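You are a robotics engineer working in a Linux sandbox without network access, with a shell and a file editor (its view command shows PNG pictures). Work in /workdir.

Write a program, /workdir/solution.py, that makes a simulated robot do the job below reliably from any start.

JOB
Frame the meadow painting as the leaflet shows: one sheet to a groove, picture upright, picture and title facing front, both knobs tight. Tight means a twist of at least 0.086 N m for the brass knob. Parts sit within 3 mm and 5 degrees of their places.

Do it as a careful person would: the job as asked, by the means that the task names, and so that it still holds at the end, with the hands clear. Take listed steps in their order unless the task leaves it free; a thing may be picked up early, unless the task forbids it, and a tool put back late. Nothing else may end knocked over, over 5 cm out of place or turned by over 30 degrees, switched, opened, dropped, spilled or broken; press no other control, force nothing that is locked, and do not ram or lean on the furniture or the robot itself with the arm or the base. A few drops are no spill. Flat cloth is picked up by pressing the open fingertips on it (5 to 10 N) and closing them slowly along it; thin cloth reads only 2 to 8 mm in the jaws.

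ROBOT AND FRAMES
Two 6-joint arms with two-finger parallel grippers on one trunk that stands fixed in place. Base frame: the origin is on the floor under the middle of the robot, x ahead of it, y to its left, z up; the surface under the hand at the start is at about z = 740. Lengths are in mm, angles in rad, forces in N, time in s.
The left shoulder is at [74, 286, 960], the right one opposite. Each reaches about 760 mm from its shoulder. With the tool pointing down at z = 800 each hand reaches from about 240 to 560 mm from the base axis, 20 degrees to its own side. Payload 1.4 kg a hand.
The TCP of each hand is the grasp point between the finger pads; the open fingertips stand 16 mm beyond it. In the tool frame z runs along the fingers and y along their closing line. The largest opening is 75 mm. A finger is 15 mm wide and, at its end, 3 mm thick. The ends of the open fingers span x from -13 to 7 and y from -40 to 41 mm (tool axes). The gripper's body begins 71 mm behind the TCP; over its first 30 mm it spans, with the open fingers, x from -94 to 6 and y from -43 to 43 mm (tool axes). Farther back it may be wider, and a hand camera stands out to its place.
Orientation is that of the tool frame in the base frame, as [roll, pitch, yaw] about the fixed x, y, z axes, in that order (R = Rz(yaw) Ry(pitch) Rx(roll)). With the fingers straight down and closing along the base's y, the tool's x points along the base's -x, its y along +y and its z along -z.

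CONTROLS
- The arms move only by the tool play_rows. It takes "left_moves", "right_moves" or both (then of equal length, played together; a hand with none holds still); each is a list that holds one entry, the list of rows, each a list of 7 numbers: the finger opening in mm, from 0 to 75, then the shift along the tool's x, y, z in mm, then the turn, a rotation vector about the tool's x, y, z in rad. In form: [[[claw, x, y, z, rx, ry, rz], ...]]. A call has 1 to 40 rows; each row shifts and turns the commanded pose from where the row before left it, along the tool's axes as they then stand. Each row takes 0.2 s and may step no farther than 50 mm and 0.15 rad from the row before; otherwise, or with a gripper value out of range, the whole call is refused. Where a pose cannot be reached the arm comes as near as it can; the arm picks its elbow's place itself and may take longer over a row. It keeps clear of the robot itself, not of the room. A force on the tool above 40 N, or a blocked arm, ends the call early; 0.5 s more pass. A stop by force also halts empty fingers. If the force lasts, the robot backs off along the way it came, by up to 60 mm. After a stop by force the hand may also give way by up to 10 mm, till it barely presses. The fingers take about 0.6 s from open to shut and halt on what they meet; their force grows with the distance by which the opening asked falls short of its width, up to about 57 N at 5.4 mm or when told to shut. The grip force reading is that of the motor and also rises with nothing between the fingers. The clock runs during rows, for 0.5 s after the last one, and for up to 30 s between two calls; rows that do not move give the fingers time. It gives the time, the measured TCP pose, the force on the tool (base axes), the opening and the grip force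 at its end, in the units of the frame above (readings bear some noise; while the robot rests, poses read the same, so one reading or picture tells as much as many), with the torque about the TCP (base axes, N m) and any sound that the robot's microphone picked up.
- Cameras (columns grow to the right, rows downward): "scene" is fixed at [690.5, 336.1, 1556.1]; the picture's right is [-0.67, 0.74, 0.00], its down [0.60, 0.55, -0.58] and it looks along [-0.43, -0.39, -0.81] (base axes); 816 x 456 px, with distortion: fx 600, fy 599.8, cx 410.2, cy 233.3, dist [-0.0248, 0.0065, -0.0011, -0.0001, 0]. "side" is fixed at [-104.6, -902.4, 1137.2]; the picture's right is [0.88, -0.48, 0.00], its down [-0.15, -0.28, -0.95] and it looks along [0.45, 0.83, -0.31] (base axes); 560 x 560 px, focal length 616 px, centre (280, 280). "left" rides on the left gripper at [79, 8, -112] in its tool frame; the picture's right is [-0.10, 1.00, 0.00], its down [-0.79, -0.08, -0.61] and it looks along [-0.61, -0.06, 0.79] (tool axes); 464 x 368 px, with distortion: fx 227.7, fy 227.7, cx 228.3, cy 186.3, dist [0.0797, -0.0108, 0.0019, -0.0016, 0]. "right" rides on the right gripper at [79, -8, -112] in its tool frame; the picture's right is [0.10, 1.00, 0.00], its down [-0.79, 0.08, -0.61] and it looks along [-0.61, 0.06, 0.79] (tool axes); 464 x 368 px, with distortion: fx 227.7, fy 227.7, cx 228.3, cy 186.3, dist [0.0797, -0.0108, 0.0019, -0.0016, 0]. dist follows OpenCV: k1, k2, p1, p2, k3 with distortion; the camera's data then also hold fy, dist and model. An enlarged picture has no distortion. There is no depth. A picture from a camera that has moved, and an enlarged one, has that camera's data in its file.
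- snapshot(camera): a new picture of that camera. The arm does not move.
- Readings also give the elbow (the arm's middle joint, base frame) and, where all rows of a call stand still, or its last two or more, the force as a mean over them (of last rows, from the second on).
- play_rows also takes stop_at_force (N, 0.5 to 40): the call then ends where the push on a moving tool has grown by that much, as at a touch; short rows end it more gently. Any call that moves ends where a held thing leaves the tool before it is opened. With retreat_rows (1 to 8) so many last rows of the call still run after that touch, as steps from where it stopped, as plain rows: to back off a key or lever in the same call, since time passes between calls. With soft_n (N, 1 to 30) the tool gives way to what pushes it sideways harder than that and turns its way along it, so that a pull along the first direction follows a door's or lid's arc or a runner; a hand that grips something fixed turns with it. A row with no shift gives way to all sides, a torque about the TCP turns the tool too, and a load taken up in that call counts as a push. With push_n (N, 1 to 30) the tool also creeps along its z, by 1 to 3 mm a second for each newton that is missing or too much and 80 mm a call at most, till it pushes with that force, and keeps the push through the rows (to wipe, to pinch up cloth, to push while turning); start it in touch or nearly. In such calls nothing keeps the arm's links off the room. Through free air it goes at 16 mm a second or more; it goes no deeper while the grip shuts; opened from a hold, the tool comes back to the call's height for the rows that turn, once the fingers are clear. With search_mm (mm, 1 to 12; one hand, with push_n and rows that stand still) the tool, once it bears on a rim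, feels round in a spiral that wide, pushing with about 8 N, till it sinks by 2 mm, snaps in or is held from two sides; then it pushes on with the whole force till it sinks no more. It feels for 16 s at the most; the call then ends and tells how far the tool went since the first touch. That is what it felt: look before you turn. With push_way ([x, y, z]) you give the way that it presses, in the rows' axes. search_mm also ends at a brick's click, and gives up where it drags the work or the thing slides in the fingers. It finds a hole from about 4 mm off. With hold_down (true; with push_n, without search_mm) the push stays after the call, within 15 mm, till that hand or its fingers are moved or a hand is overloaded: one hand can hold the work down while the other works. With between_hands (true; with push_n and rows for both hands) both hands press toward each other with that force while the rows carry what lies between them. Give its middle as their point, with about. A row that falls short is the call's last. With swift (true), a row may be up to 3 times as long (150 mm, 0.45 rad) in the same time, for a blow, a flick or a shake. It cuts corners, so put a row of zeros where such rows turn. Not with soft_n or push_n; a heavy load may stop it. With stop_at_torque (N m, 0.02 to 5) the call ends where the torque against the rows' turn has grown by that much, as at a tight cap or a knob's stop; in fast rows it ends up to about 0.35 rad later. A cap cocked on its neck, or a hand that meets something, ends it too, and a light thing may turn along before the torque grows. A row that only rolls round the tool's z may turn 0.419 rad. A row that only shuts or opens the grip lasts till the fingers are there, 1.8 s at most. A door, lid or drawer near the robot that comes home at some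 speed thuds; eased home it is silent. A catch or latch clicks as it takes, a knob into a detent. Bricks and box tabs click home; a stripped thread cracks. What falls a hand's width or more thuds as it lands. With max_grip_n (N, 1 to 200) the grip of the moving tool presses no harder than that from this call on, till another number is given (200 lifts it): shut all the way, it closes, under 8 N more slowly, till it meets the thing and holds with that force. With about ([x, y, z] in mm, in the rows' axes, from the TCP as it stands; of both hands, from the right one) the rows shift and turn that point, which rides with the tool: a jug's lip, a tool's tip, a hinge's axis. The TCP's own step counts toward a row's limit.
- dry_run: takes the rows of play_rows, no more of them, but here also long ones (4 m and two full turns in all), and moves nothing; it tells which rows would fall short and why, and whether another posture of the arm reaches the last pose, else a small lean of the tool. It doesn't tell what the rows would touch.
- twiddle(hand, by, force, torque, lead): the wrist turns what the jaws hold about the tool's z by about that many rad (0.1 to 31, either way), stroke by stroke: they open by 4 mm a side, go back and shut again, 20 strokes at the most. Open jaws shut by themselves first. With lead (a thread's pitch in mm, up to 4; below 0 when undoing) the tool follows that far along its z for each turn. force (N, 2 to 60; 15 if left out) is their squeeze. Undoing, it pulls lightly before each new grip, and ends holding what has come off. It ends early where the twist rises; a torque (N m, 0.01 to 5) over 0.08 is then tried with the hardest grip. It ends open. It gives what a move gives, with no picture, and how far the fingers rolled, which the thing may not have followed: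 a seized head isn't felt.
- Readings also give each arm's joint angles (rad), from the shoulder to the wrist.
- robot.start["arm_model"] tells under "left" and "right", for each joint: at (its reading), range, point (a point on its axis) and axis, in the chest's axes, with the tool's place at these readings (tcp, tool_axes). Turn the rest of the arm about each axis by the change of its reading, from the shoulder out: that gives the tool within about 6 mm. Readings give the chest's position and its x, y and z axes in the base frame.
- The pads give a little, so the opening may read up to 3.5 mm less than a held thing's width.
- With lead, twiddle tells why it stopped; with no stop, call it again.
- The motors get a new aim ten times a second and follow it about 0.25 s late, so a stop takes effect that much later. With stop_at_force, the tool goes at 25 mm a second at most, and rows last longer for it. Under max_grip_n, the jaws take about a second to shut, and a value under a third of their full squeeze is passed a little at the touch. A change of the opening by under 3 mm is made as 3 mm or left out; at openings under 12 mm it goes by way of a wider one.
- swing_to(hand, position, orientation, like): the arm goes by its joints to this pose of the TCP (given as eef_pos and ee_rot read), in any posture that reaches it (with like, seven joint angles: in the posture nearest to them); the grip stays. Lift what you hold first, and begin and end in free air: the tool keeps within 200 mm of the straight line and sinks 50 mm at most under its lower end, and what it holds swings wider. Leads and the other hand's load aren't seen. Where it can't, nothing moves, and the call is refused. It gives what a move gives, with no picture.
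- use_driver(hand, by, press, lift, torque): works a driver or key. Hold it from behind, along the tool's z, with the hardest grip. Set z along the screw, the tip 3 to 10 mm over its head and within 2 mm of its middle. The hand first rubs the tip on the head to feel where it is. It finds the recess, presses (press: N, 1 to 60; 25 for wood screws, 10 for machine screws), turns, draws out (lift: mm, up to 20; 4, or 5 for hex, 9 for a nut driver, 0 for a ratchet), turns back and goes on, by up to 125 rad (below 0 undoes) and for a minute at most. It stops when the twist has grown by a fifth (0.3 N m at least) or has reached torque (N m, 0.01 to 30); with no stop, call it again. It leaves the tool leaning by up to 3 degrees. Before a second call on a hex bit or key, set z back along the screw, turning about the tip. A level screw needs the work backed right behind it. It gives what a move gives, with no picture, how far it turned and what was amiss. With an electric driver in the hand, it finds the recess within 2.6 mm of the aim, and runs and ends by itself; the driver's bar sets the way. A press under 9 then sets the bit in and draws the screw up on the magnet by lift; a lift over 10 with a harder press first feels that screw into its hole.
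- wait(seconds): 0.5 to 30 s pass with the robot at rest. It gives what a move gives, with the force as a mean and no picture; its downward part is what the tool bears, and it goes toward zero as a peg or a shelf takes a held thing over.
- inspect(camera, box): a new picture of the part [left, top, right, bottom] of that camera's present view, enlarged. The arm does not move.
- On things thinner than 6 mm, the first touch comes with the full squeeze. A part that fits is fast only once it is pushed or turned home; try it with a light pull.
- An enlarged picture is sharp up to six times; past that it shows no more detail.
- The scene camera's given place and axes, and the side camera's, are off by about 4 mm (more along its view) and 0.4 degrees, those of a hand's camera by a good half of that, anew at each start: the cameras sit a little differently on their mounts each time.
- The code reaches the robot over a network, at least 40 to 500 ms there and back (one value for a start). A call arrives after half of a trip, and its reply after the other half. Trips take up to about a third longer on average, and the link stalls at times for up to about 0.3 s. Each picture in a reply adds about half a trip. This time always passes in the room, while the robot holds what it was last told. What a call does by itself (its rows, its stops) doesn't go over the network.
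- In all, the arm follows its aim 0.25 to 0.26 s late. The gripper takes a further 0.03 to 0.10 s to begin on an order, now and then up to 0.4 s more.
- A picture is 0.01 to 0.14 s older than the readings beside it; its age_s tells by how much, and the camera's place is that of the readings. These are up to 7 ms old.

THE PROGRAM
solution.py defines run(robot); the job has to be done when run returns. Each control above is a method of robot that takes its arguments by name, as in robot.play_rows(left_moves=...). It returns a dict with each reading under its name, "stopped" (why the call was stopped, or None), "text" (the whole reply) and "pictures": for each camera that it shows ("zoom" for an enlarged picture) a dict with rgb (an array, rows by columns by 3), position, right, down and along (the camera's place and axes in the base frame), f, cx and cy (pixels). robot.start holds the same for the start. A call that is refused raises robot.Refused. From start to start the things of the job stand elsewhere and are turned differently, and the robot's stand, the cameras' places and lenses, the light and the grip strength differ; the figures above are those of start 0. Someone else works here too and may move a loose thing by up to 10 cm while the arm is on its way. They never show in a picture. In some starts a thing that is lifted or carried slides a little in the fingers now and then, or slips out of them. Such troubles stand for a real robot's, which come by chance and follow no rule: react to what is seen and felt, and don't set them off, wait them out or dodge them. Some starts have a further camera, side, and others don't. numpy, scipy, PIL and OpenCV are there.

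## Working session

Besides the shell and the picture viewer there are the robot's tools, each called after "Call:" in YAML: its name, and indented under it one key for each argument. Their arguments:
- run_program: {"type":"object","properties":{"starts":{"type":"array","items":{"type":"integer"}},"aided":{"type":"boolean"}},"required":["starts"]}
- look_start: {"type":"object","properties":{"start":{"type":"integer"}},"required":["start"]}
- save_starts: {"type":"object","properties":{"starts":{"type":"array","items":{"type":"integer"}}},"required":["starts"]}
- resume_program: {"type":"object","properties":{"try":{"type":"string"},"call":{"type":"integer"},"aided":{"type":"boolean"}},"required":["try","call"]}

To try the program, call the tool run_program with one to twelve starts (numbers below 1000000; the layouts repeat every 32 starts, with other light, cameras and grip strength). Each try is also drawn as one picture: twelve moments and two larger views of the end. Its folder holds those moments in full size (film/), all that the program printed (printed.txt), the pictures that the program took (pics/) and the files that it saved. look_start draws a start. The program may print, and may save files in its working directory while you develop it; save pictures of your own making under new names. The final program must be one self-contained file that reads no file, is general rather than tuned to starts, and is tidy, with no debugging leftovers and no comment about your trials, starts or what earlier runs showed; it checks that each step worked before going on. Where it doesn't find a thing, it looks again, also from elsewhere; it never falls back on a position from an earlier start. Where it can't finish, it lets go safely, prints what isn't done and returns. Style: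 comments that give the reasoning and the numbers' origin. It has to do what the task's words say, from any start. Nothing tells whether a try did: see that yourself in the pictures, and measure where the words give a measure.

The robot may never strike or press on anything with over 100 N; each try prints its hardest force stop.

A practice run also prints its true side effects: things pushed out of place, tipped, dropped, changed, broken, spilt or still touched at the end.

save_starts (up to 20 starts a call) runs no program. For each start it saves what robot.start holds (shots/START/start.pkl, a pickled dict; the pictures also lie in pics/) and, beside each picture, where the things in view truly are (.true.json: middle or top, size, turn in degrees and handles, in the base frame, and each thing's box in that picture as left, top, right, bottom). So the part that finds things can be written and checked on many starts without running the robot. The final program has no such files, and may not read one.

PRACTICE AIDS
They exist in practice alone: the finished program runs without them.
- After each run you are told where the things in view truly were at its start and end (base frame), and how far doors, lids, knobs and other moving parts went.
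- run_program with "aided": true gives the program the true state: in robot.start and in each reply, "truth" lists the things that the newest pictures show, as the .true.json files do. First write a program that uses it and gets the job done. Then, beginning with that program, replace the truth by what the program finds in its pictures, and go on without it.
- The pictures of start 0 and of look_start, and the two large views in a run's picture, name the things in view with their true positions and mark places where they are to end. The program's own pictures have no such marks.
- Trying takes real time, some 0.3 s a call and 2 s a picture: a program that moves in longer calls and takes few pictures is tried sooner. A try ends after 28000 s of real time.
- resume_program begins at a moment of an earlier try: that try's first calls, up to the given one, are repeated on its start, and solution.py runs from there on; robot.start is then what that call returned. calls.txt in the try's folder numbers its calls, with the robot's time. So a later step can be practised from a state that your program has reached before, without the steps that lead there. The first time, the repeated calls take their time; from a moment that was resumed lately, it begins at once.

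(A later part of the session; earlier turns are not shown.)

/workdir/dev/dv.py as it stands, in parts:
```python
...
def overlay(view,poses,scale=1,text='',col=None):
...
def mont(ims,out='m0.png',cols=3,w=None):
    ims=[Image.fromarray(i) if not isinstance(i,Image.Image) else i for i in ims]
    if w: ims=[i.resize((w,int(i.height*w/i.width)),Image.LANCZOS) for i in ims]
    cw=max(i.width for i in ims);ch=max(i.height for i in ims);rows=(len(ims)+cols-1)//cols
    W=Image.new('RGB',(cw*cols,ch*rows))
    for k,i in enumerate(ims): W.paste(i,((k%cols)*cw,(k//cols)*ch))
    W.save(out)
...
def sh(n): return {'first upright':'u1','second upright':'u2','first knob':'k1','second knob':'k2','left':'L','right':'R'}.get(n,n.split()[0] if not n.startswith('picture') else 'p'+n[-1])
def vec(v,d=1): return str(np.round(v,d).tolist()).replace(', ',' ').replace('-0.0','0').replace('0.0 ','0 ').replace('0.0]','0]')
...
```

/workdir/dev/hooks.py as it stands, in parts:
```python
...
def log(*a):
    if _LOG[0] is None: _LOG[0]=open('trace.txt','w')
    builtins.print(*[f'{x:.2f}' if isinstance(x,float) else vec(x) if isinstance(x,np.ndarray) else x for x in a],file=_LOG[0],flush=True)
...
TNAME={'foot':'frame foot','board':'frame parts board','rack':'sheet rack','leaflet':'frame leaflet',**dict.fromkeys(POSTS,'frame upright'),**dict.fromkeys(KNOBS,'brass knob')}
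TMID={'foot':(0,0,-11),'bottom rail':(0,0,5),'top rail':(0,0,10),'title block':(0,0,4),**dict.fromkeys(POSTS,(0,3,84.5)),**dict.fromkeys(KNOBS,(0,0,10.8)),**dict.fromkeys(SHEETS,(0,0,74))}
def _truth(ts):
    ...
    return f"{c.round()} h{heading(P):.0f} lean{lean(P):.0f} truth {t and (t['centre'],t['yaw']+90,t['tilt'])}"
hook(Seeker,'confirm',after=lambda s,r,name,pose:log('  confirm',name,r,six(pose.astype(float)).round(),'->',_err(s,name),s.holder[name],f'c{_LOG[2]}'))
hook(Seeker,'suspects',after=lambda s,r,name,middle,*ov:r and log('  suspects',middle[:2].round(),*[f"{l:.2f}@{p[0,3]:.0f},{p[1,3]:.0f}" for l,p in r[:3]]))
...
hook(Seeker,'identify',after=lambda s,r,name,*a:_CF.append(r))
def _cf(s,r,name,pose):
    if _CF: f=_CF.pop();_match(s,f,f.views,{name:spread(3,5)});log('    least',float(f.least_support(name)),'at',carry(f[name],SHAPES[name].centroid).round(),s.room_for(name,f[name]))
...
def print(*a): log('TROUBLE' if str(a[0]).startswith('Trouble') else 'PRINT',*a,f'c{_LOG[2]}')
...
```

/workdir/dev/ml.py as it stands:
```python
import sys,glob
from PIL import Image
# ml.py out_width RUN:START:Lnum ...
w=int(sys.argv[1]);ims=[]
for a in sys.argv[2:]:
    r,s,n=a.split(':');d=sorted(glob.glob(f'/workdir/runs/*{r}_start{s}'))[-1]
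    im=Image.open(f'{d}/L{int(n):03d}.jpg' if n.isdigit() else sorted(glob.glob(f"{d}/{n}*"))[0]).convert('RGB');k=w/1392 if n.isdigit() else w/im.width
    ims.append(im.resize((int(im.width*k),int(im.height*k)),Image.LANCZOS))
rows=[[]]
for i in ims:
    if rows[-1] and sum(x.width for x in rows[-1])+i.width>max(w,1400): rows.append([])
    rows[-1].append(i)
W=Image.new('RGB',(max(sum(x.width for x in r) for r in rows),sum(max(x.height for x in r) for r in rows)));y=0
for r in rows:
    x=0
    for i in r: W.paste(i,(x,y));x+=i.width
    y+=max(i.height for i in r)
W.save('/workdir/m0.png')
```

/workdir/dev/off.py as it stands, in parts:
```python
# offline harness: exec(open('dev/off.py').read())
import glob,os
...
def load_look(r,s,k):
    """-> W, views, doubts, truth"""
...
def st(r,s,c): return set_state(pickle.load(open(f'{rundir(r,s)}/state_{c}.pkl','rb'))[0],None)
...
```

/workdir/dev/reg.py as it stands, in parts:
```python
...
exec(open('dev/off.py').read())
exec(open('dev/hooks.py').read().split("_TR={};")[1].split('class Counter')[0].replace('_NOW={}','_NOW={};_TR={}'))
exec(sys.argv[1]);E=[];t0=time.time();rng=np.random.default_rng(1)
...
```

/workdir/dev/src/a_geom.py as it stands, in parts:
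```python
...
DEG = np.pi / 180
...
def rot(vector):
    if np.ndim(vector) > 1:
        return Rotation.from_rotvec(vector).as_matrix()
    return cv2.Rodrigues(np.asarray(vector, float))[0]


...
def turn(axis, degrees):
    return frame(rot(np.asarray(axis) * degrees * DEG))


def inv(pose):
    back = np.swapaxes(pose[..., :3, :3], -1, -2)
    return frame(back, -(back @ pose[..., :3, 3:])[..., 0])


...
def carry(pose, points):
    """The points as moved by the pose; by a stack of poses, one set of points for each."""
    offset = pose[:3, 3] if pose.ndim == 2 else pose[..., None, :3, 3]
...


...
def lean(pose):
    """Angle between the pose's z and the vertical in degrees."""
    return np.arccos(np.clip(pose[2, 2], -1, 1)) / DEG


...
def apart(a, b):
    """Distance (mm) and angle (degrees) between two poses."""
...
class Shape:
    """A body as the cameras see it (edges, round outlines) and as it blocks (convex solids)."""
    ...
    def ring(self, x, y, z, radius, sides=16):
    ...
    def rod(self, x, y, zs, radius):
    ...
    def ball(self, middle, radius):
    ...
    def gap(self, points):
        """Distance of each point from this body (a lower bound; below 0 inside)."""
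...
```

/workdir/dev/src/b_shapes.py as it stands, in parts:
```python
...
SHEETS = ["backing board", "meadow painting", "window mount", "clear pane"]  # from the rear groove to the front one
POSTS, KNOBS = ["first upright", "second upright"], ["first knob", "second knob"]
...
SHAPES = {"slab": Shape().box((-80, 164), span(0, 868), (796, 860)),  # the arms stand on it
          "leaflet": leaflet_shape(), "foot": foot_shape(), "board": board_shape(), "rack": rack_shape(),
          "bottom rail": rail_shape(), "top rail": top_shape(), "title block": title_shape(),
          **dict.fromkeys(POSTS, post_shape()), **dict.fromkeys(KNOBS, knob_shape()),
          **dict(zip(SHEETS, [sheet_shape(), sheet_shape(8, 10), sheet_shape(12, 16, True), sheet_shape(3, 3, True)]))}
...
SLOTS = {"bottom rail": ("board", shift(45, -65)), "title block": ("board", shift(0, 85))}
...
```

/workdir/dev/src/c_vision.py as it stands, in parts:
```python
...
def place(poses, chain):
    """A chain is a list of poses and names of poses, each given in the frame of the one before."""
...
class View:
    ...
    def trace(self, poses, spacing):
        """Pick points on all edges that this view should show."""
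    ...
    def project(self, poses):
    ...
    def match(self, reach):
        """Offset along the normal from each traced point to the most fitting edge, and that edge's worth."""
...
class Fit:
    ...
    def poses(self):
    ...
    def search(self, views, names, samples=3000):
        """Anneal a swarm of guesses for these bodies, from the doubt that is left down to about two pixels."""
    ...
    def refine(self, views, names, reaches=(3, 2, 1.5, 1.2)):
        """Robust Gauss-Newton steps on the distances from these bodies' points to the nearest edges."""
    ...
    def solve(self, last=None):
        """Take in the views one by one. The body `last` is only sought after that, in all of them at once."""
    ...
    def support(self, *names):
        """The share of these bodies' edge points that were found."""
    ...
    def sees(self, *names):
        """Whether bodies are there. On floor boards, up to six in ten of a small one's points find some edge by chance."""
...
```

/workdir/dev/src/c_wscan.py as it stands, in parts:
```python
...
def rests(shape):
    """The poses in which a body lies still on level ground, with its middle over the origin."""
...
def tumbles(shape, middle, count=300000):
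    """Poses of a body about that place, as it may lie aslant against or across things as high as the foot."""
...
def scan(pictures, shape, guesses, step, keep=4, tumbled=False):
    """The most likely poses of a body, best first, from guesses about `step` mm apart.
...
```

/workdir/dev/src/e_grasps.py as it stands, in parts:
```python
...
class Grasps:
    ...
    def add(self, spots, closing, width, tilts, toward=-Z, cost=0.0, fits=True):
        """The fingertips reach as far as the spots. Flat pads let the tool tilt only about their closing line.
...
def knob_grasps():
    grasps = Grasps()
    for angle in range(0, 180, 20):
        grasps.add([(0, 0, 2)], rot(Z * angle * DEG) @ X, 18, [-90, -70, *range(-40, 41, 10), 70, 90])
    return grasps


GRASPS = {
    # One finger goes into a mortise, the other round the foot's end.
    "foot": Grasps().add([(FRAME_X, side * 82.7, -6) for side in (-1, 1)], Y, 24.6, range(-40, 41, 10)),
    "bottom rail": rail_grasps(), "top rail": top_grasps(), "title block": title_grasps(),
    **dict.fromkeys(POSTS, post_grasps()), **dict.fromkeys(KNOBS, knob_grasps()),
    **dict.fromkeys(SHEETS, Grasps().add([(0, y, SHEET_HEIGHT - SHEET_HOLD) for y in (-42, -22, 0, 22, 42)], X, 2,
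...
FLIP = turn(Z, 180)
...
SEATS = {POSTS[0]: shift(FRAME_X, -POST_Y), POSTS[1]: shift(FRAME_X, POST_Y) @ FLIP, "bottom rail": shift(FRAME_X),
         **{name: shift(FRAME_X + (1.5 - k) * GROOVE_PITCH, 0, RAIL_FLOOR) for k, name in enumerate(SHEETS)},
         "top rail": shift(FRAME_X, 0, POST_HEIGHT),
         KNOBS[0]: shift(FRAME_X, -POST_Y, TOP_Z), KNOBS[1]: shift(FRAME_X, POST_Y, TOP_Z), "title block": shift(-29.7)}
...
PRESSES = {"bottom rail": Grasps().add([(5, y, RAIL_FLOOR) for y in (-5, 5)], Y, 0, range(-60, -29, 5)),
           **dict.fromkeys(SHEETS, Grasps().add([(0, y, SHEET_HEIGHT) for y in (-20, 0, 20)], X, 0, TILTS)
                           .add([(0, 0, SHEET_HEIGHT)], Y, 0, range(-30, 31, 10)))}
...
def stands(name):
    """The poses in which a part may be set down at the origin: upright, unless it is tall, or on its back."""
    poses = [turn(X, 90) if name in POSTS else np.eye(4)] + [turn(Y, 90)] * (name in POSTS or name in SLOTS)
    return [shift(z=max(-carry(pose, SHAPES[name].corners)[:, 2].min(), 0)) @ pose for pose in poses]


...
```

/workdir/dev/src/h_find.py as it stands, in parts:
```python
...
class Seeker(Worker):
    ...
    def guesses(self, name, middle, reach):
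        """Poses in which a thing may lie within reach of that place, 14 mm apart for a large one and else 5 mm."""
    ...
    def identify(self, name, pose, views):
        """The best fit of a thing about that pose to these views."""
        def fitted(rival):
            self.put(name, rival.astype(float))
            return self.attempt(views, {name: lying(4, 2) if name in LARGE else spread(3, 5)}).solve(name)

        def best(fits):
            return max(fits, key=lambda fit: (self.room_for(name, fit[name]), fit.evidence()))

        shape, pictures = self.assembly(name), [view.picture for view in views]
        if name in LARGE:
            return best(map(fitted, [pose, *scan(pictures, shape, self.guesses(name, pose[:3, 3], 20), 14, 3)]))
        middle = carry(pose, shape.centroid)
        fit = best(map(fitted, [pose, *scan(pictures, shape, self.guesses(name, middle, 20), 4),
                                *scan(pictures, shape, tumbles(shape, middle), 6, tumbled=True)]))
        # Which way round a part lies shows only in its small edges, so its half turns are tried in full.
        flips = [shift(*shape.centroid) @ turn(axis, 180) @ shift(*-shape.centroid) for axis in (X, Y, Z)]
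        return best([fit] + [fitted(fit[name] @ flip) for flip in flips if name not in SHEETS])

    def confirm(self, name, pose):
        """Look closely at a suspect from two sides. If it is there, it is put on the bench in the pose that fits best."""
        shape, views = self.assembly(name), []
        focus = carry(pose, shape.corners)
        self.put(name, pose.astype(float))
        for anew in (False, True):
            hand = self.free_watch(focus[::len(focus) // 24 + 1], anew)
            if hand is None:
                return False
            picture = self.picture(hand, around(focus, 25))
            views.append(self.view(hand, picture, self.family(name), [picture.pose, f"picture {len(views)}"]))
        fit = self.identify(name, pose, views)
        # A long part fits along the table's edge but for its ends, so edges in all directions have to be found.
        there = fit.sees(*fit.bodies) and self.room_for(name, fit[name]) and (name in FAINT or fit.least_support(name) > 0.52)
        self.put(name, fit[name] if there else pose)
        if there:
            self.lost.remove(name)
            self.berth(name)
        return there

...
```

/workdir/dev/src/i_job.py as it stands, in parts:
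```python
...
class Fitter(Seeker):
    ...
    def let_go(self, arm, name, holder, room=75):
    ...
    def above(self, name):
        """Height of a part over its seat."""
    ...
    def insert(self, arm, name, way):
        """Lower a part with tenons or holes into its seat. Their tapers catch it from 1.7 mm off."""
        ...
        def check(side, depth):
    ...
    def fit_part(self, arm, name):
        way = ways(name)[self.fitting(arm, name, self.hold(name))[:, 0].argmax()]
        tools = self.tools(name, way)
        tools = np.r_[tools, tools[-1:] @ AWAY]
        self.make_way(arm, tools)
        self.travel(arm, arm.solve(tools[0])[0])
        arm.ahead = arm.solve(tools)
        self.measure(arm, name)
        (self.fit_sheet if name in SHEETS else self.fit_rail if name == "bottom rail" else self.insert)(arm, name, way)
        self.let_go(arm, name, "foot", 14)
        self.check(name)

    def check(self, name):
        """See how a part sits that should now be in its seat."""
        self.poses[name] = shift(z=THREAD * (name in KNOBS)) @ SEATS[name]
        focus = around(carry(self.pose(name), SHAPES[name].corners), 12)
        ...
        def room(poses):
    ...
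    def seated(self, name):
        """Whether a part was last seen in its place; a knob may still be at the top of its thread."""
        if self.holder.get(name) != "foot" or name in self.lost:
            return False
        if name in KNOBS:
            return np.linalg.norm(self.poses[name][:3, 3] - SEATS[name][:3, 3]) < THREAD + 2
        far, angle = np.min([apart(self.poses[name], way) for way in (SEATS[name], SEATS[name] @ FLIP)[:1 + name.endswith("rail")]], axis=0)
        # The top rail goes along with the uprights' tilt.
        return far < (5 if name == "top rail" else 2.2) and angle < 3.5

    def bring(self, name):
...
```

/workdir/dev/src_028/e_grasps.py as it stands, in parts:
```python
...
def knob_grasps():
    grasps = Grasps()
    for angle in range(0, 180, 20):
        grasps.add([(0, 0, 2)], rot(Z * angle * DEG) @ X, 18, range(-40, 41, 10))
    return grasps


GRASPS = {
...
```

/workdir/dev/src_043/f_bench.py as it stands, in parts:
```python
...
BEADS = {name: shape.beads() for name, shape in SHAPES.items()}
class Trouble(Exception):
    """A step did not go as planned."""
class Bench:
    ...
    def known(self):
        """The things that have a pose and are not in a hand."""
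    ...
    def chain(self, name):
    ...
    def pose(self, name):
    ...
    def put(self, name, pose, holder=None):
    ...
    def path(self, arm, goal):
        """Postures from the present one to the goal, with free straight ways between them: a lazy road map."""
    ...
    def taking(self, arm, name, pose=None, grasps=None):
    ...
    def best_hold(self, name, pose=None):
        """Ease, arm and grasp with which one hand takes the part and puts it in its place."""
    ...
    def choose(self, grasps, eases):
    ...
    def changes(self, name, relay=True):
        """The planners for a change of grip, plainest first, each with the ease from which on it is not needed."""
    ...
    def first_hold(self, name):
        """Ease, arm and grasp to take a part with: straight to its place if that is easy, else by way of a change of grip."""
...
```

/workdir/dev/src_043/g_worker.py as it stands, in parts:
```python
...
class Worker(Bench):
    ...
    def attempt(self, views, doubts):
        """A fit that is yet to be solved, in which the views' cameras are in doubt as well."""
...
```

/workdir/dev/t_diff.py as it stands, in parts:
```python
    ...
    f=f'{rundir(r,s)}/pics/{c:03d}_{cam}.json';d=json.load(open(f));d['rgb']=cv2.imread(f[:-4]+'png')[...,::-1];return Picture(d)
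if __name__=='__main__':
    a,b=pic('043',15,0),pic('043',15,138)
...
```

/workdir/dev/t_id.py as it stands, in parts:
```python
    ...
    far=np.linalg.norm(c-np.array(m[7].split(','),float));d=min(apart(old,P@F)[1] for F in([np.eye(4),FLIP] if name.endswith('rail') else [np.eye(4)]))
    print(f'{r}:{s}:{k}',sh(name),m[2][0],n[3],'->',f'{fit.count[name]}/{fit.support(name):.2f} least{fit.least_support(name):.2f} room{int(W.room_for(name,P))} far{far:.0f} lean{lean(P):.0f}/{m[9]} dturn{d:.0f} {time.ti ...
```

```bash
cd /workdir && . dev/env; cat > dev/t_nw.py <<'E'
exec(open('dev/off.py').read())
cases=[('044',36,252,POSTS[1]),('044',36,324,KNOBS[0]),('044',39,329,'title block'),('044',39,337,KNOBS[0]),('044',43,400,KNOBS[0]),('044',46,293,POSTS[0]),('044',46,298,KNOBS[0]),('044',36,134,'bottom rail')]
if __name__=='__main__':
  for r,s,c,name in cases:
    W=st(r,s,c);P=W.pose(name);t=time.time();out=[]
    for arm in W.arms.values():
        G=GRASPS[name];tk=W.taking(arm,name);J=arm.solve(P@G.tools);room=arm.room(J)
        out.append(f'{arm.hand[0]} take{tk.max():.2f} n{(tk>0).sum()} reach{(room>.03).sum()}')
        if tk.max()>0: out+=[f'{ch(name,arm,G,tk)[0]:.2f}' for ch,_ in W.changes(name)]
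    near=sorted((round(SHAPES[n].gap(carry(inv(W.pose(n))@P,BEADS[name])).min()),sh(n)) for n in W.known() if n!=name)[:3]
    print(s,sh(name),vec(carry(P,SHAPES[name].centroid),0),'z',vec(P[:3,2]),'y',vec(P[:3,1]),*out,f'first{W.first_hold(name)[0]:.2f}',near,f'{time.time()-t:.0f}s')
E
python dev/t_nw.py; grep -A14 "DROP second upright" runs/044_start46/trace.txt | head -32 | cut -c1-150
```

```text
36 u2 [538.0 -77.0 751.0] z [-0.2 1.0 0] y [0 0 -1.0] l take-0.02 n0 reach62 r take-0.01 n0 reach60 first-0.26 [(1, 'u1'), (2, 'board'), (6, 'bottom')] 0s
36 k1 [411.0 -37.0 750] z [0.6 0.6 -0.6] y [0.6 -0.8 -0.2] l take-0.13 n0 reach12 r take-3.19 n0 reach0 first-0.13 [(-1, 'foot'), (10, 'board'), (19, 'u1')] 1s
39 title [356.0 -96.0 747.0] z [-0.8 0.4 -0.5] y [0.5 0.9 0] l take-2.18 n0 reach6 r take-0.33 n0 reach17 first-1.00 [(1, 'bottom'), (1, 'foot'), (64, 'k1')] 0s
39 k1 [295.0 -193.0 749.0] z [1.0 -0.2 -0.1] y [-0.2 -0.7 -0.6] l take-0.03 n0 reach9 r take-0.11 n0 reach17 first-0.03 [(8, 'board'), (39, 'bottom'), (71, 'title')] 1s
43 k1 [369.0 -172.0 745.0] z [0.4 0.9 -0.3] y [-0.8 0.2 -0.5] l take-0.16 n0 reach21 r take-0.14 n0 reach9 first-0.16 [(3, 'foot'), (9, 'board'), (35, 'u1')] 1s
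46 u1 [471.0 -147.0 777.0] z [1.0 0 0] y [0 1.0 0] l take-0.01 n0 reach55 r take-0.22 n0 reach29 first-0.25 [(0, 'board'), (11, 'leaflet'), (37, 'k2')] 0s
46 k1 [317.0 -59.0 748.0] z [-0.9 0.4 -0.4] y [-0.5 -0.8 0.3] l take-0.05 n0 reach18 r take-0.50 n0 reach25 first-0.05 [(34, 'board'), (48, 'foot'), (81, 'title')] 1s
36 bottom [592.0 -210 756.0] z [0.8 0.6 0] y [-0.6 0.8 0] l take-5.00 n0 reach2 r take-0.02 n0 reach17 first-1.00 [(21, 'board'), (39, 'leaflet'), (41, 'u2')] 0s
DROP second upright 2 c285
TROUBLE Trouble: the left hand was stopped: dev. c286
withdraw left c286
retreat left c286
withdraw right c287
retreat right c287
STATE first upright call 288 cpu151
  ease 1.00 cost 1.84
take left first upright tool[-7 3 42 0 45 0] c288
  nopath left [54.6 -32.1]
park right c289
  nopath left [54.6 -32.1]
TROUBLE Trouble: no free way for the left hand. c289
withdraw left c289
let_go left second upright  c289
--
DROP second upright 4 c397
TROUBLE Trouble: the second upright slipped out of the left hand. c398
withdraw left c398
retreat left c398
withdraw right c399
retreat right c399
locate second upright c400
  confirm second upright False [576.0 -104.0 756.0 0 -90 0] -> [ 491. -101.  756.] h135 lean90 truth ([493.0, -145.0, 777.0], 0.0, 90) None c404
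  L035 ri+ri u2:134/0.47 u2[0.3 14.9 0.4 -1.2 -2.1 5.7]
    least 0.35 at [500 -117.0 744.0] True
park left c404
park right c405
  slab [-11.6 -2.7 0 0 0 0.2] foot-truth [-11.8 -0.7 0]
  suspects [576.0 -104.0] 0.21@497,-132 0.16@498,-131
  confirm second upright True [497.0 -132.0 775.0 -86.0 -30 30] -> [440. -68. 786.] h35 lean101 truth ([453.0, -67.0, 787.0], 180.0, 101) None c414
```

```bash
cd /workdir && . dev/env; grep -A1 "confirm first knob True" runs/044_*/trace.txt | grep " L0" | cut -c1-70; cat > dev/t_kv.py <<'E'
exec(open('dev/off.py').read())
import re
ims=[]
for f in sorted(glob.glob('runs/044_*/trace.txt')):
    L=open(f).read().split('\n');s=int(re.search(r'start(\d+)',f)[1])
    for a,b in zip(L,L[1:]):
        if a.startswith('  confirm first knob True'):
            W,views,doubts,now=load_look('044',s,int(b[3:6]));fit=W.attempt(views,doubts).refine(views,[KNOBS[0]])
            for v in views:
                im=overlay(v,fit.poses(),2,'');c=(v.project(fit.poses()).mean(0)*2).astype(int);ims.append(np.pad(im,((110,110),(110,110),(0,0)))[c[1]:c[1]+220,c[0]:c[0]+220])
mont(ims[:18],cols=6)
E
python dev/t_kv.py
```

```text
runs/044_start33/trace.txt-  L017 ri+ri k1:61/0.79 k1[-0.2 0.6 -0.2 1.
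runs/044_start33/trace.txt-  L032 ri+ri k1:52/0.70 k1[-0.3 0.1 0.1 0 0
runs/044_start36/trace.txt-  L020 ri+ri k1:27/0.64 k1[0.6 0.3 -0.5 0.3
runs/044_start39/trace.txt-  L022 ri+ri k1:51/0.70 k1[0.2 -0.2 0 -0.3 
runs/044_start43/trace.txt-  L025 ri+ri k1:52/0.79 k1[-0.5 0 -0.4 0.2 
runs/044_start46/trace.txt-  L012 ri+ri k1:61/0.90 k1[0.5 -0.4 -0.1 -2
runs/044_start47/trace.txt-  L011 ri+ri k1:69/0.82 k1[0.2 -0.1 0.3 -0.
runs/044_start47/trace.txt-  L031 ri+ri k1:31/0.72 k1[-0.2 0 1.4 -0.5 
```

View /workdir/m0.png

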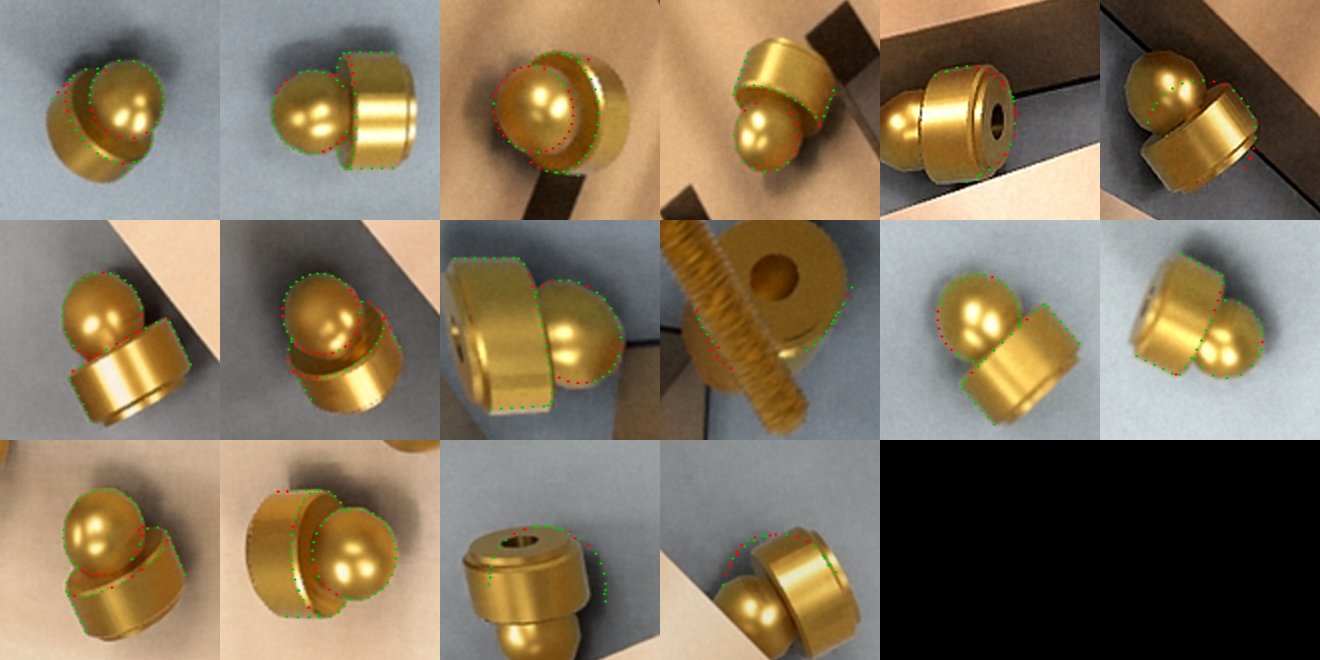

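```bash
cd /workdir && . dev/env; cat > dev/t_kr.py <<'E'
exec(open('dev/off.py').read())
import re
var=int(sys.argv[1])
if var: 
    S=Shape().rod(0,0,(1.5,10),8.9).ring(0,0,10,8.9).ring(0,0,1.5,8.9).ball((0,0,15.3),6.3)
    if var>1: S.ring(0,0,0,2.6,8)
    SHAPES[KNOBS[0]]=SHAPES[KNOBS[1]]=S
res={}
for f in sorted(glob.glob('runs/04[0-3]_*/trace.txt')):
    L=open(f).read().split('\n');r,s=re.search(r'/(\d+)_start(\d+)',f).groups();n=0
    for a,b in zip(L,L[1:]):
        m=re.match(r'  L(\d+) \S+ k([12]):',a)
        if m and b.startswith(('    gap','    at')):
            n+=1
            if n%3: continue
            W,views,doubts,now=load_look(r,s,int(m[1]));name=KNOBS[int(m[2])-1];fit=W.match(views,doubts)
            c=carry(place(fit.poses(),views[0].bodies[name][1]),(0,0,10.8));t=min(now['brass knob'],key=lambda t:np.linalg.norm(c-t['centre']))
            top=carry(place(fit.poses(),W.chain('top rail')),(0,0,10));e=(c-t['centre'])-(top-now['top rail'][0]['centre'])
            res.setdefault(b.split()[0],[]).append([*e,fit.support(name)])
for k,v in res.items(): v=np.array(v);print(var,k,len(v),'mean',v.mean(0),'sd',v.std(0),'max',np.abs(v[:,:3]).max(0))
E
(python dev/t_kr.py 0 & python dev/t_kr.py 1; wait)
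```

```text
0 gap 89 mean [-0.21 -0.1  -0.2   0.81] sd [0.69 0.97 0.63 0.07] max [2.17 1.86 1.65]
0 at 14 mean [-0.03 -0.44  0.57  0.73] sd [0.83 0.58 0.76 0.08] max [1.64 1.33 2.83]
1 gap 89 mean [-0.23 -0.08 -0.1   0.73] sd [0.68 0.98 0.7  0.08] max [2.16 1.85 1.67]
1 at 14 mean [-0.01 -0.45  0.57  0.67] sd [0.82 0.65 0.65 0.08] max [1.84 2.23 2.69]
```

```bash
cd /workdir && grep -A2 "c355$" runs/044_start47/trace.txt | cut -c1-200; grep -B3 -A12 "c303$" runs/044_start33/trace.txt | cut -c1-150 | head -24; python dev/ml.py 800 044:47:$(grep -A1 "c355$" runs/044_start47/trace.txt | grep -o "L0[0-9]*" | head -1| cut -c2-)
```

```text
  confirm first upright True [500 -233.0 756.0 0 -90 0] -> [ 456. -168.  771.] h-13 lean90 truth ([457.0, -148.0, 772.0], 62.0, 90) None c355
  L035 le+ri u1:151/0.74 u1[0.2 -1.2 3.6 -1.7 0.2 -0.6]
    least 0.55 at [454.0 -177.0 772.0] True
--
take left bottom rail tool[-19 -51 10 -85 35 -35] c355
  L036 le bottom:124/0.96 bottom[-0.5 1.0 -0.1 -0.4 0.5 -0.1]
  settle 1.50 [-0.7 0.2 -1.3] trim [-0.4 1.0 -0.6] c360
park right c296
  L028 le title:207/0.75 title[0.2 5.1 1.1 0.6 0 -0.5]
  settle 1.50 [-1.4 -0.3 0.1] trim [0 0 0] c301
TROUBLE Trouble: something is in the way of the left hand. c303
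withdraw left c303
retreat left c303
withdraw right c304
retreat right c304
STATE title block call 305 cpu126
  ease 1.00 cost 0.05
take left title block tool[-11 0 8 127 0 127] c305
  L029 le title:237/0.86 title[-0.1 3.8 -0.3 0 0 -0.2]
  settle 1.50 [-0.6 0 -0.7] trim [0 0 0] c309
  settle 1.00 [-0.4 0.8 -0.4] trim [-0.6 1.3 -1.9] c311
  width 66.80 of 68.00 54.30 [0.8 0 0.1 0 0.1 0]
park right c313
DROP title block 2 c314
TROUBLE Trouble: the title block slipped out of the left hand. c315
```

View /workdir/m0.png

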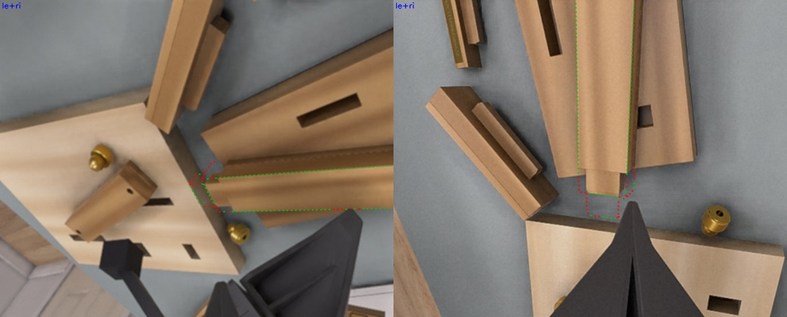

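```bash
cd /workdir && python - <<'E'
import sys;sys.path.insert(0,'dev');from sub import sub
sub('h_find.py','''    def confirm(self, name, pose):
''','''    def confirm(self, name, pose, again=True):
''')
sub('h_find.py','''        fit = self.identify(name, pose, views)
''','''        fit = self.identify(name, pose, views)
        if again and fit.sees(*fit.bodies) and np.linalg.norm(carry(fit[name], shape.centroid) - carry(pose, shape.centroid)) > 20:
            return self.confirm(name, fit[name], again=False)  # some of it may be out of these pictures
''')
sub('h_find.py','''        fit = best(map(fitted, [pose, *scan(pictures, shape, self.guesses(name, middle, 20), 4),
                                *scan(pictures, shape, tumbles(shape, middle), 6, tumbled=True)]))
''','''        rivals = [pose, *scan(pictures, shape, self.guesses(name, middle, 20), 4)]
        if name in KNOBS:
            # A knob is round: it never lies aslant, and the turn about its axis is ours to choose. Its y is to point up.
            return best(fitted(rival @ turn(Z, np.arctan2(-rival[2, 0], rival[2, 1]) / DEG)) for rival in rivals)
        fit = best(map(fitted, rivals + scan(pictures, shape, tumbles(shape, middle), 6, tumbled=True)))
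''')
sub('e_grasps.py','''        grasps.add([(0, 0, 2)], rot(Z * angle * DEG) @ X, 18, [-90, -70, *range(-40, 41, 10), 70, 90])
    return grasps
''','''        grasps.add([(0, 0, 2)], rot(Z * angle * DEG) @ X, 18, range(-40, 41, 10))
    # For a knob on its side, the fingertips go just past its axis.
    return grasps.add([(0, -4.5, 7)], X, 18, range(-40, 71, 10), -Y, cost=1)
''')
sub('e_grasps.py','''    poses = [turn(X, 90) if name in POSTS else np.eye(4)] + [turn(Y, 90)] * (name in POSTS or name in SLOTS)
''','''    poses = [np.eye(4)] * (name not in POSTS)
    poses += [turn(X, 90)] * (name in POSTS + KNOBS) + [turn(Y, 90)] * (name in POSTS or name in SLOTS)
''')
sub('e_grasps.py','upright, unless it is tall, or on its back.','upright, unless it is tall, or on a side.')
sub('i_job.py','''        far, angle = np.min([apart(self.poses[name], way) for way in (SEATS[name], SEATS[name] @ FLIP)[:1 + name.endswith("rail")]], axis=0)
        # The top rail goes along with the uprights' tilt.
        return far < (5 if name == "top rail" else 2.2) and angle < 3.5
''','''        ways_round = [SEATS[name]] + [SEATS[name] @ FLIP] * name.endswith("rail")
        far, angle = np.min([apart(self.poses[name], way) for way in ways_round], axis=0)
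        # The top rail goes along with the uprights' tilt.
        return far < (5 if name == "top rail" else 2.2) and abs(self.above(name)) < 2.2 and angle < 3.5
''')
sub('i_job.py','''        self.let_go(arm, name, "foot", 14)
        self.check(name)
''','''        self.let_go(arm, name, "foot", 14)
        self.check(name)
        if name not in PRESSES and not self.seated(name):
            self.lost.add(name)  # it may be the wrong way round, which takes a closer look to tell
            raise Trouble(f"the {name} does not sit right")
''')
s=open('dev/hooks.py').read()
s=s.replace("after=lambda s,r,name,pose:log('  confirm'","after=lambda s,r,name,pose,again=1:log('  confirm'").replace("def _cf(s,r,name,pose):","def _cf(s,r,name,pose,again=1):")
open('dev/hooks.py','w').write(s)
E
. dev/env; cat > dev/t_k2.py <<'E'
exec(open('dev/off.py').read())
print(len(rests(SHAPES[KNOBS[0]])),sorted({round(lean(p)) for p in rests(SHAPES[KNOBS[0]])}))
for s,k,t in((33,17,90),(33,32,90),(36,20,111),(39,22,90),(43,25,113),(46,12,113),(47,11,90),(47,31,113)):
    W,views,doubts,now=load_look('044',s,k);name=KNOBS[0];W.lost.add(name);fit=W.identify(name,W.pose(name),views);W.put(name,fit[name]);W.lost.clear()
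    for n in POSTS+['top rail','bottom rail']: W.put(n,SEATS[n],'foot')
    for n in SHEETS: W.put(n,SEATS[n],'foot')
    t0=time.time();tk=[W.taking(a,name).max() for a in W.arms.values()]
    print(s,k,f'{fit.count[name]}/{fit.support(name):.2f} lean{lean(fit[name]):.0f}/{t} x{fit[name][2,0]:.2f}',np.round(tk,2),f'direct{W.best_hold(name)[0]:.2f} first{W.first_hold(name)[0]:.2f} {time.time()-t0:.0f}s')
E
python dev/t_k2.py
```

```text
1 [0]
33 17 60/0.75 lean90/90 x0.00 [1. 1.] direct1.00 first1.00 1s
33 32 42/0.58 lean2/90 x0.03 [-0.06 -0.06] direct-0.06 first-0.06 1s
36 20 26/0.60 lean126/111 x0.00 [-4.95 -5.03] direct-4.95 first-4.95 1s
39 22 50/0.66 lean94/90 x-0.00 [-0.02 -0.56] direct-0.62 first-0.62 1s
43 25 48/0.71 lean110/113 x-0.01 [-0.   -0.24] direct-0.24 first-0.24 1s
46 12 61/0.86 lean112/113 x0.00 [1. 1.] direct0.69 first0.69 1s
47 11 67/0.80 lean90/90 x-0.00 [-0.29  1.  ] direct1.00 first1.00 1s
47 31 31/0.70 lean150/113 x0.00 [-5.15 -0.2 ] direct-4.82 first-4.82 1s
```

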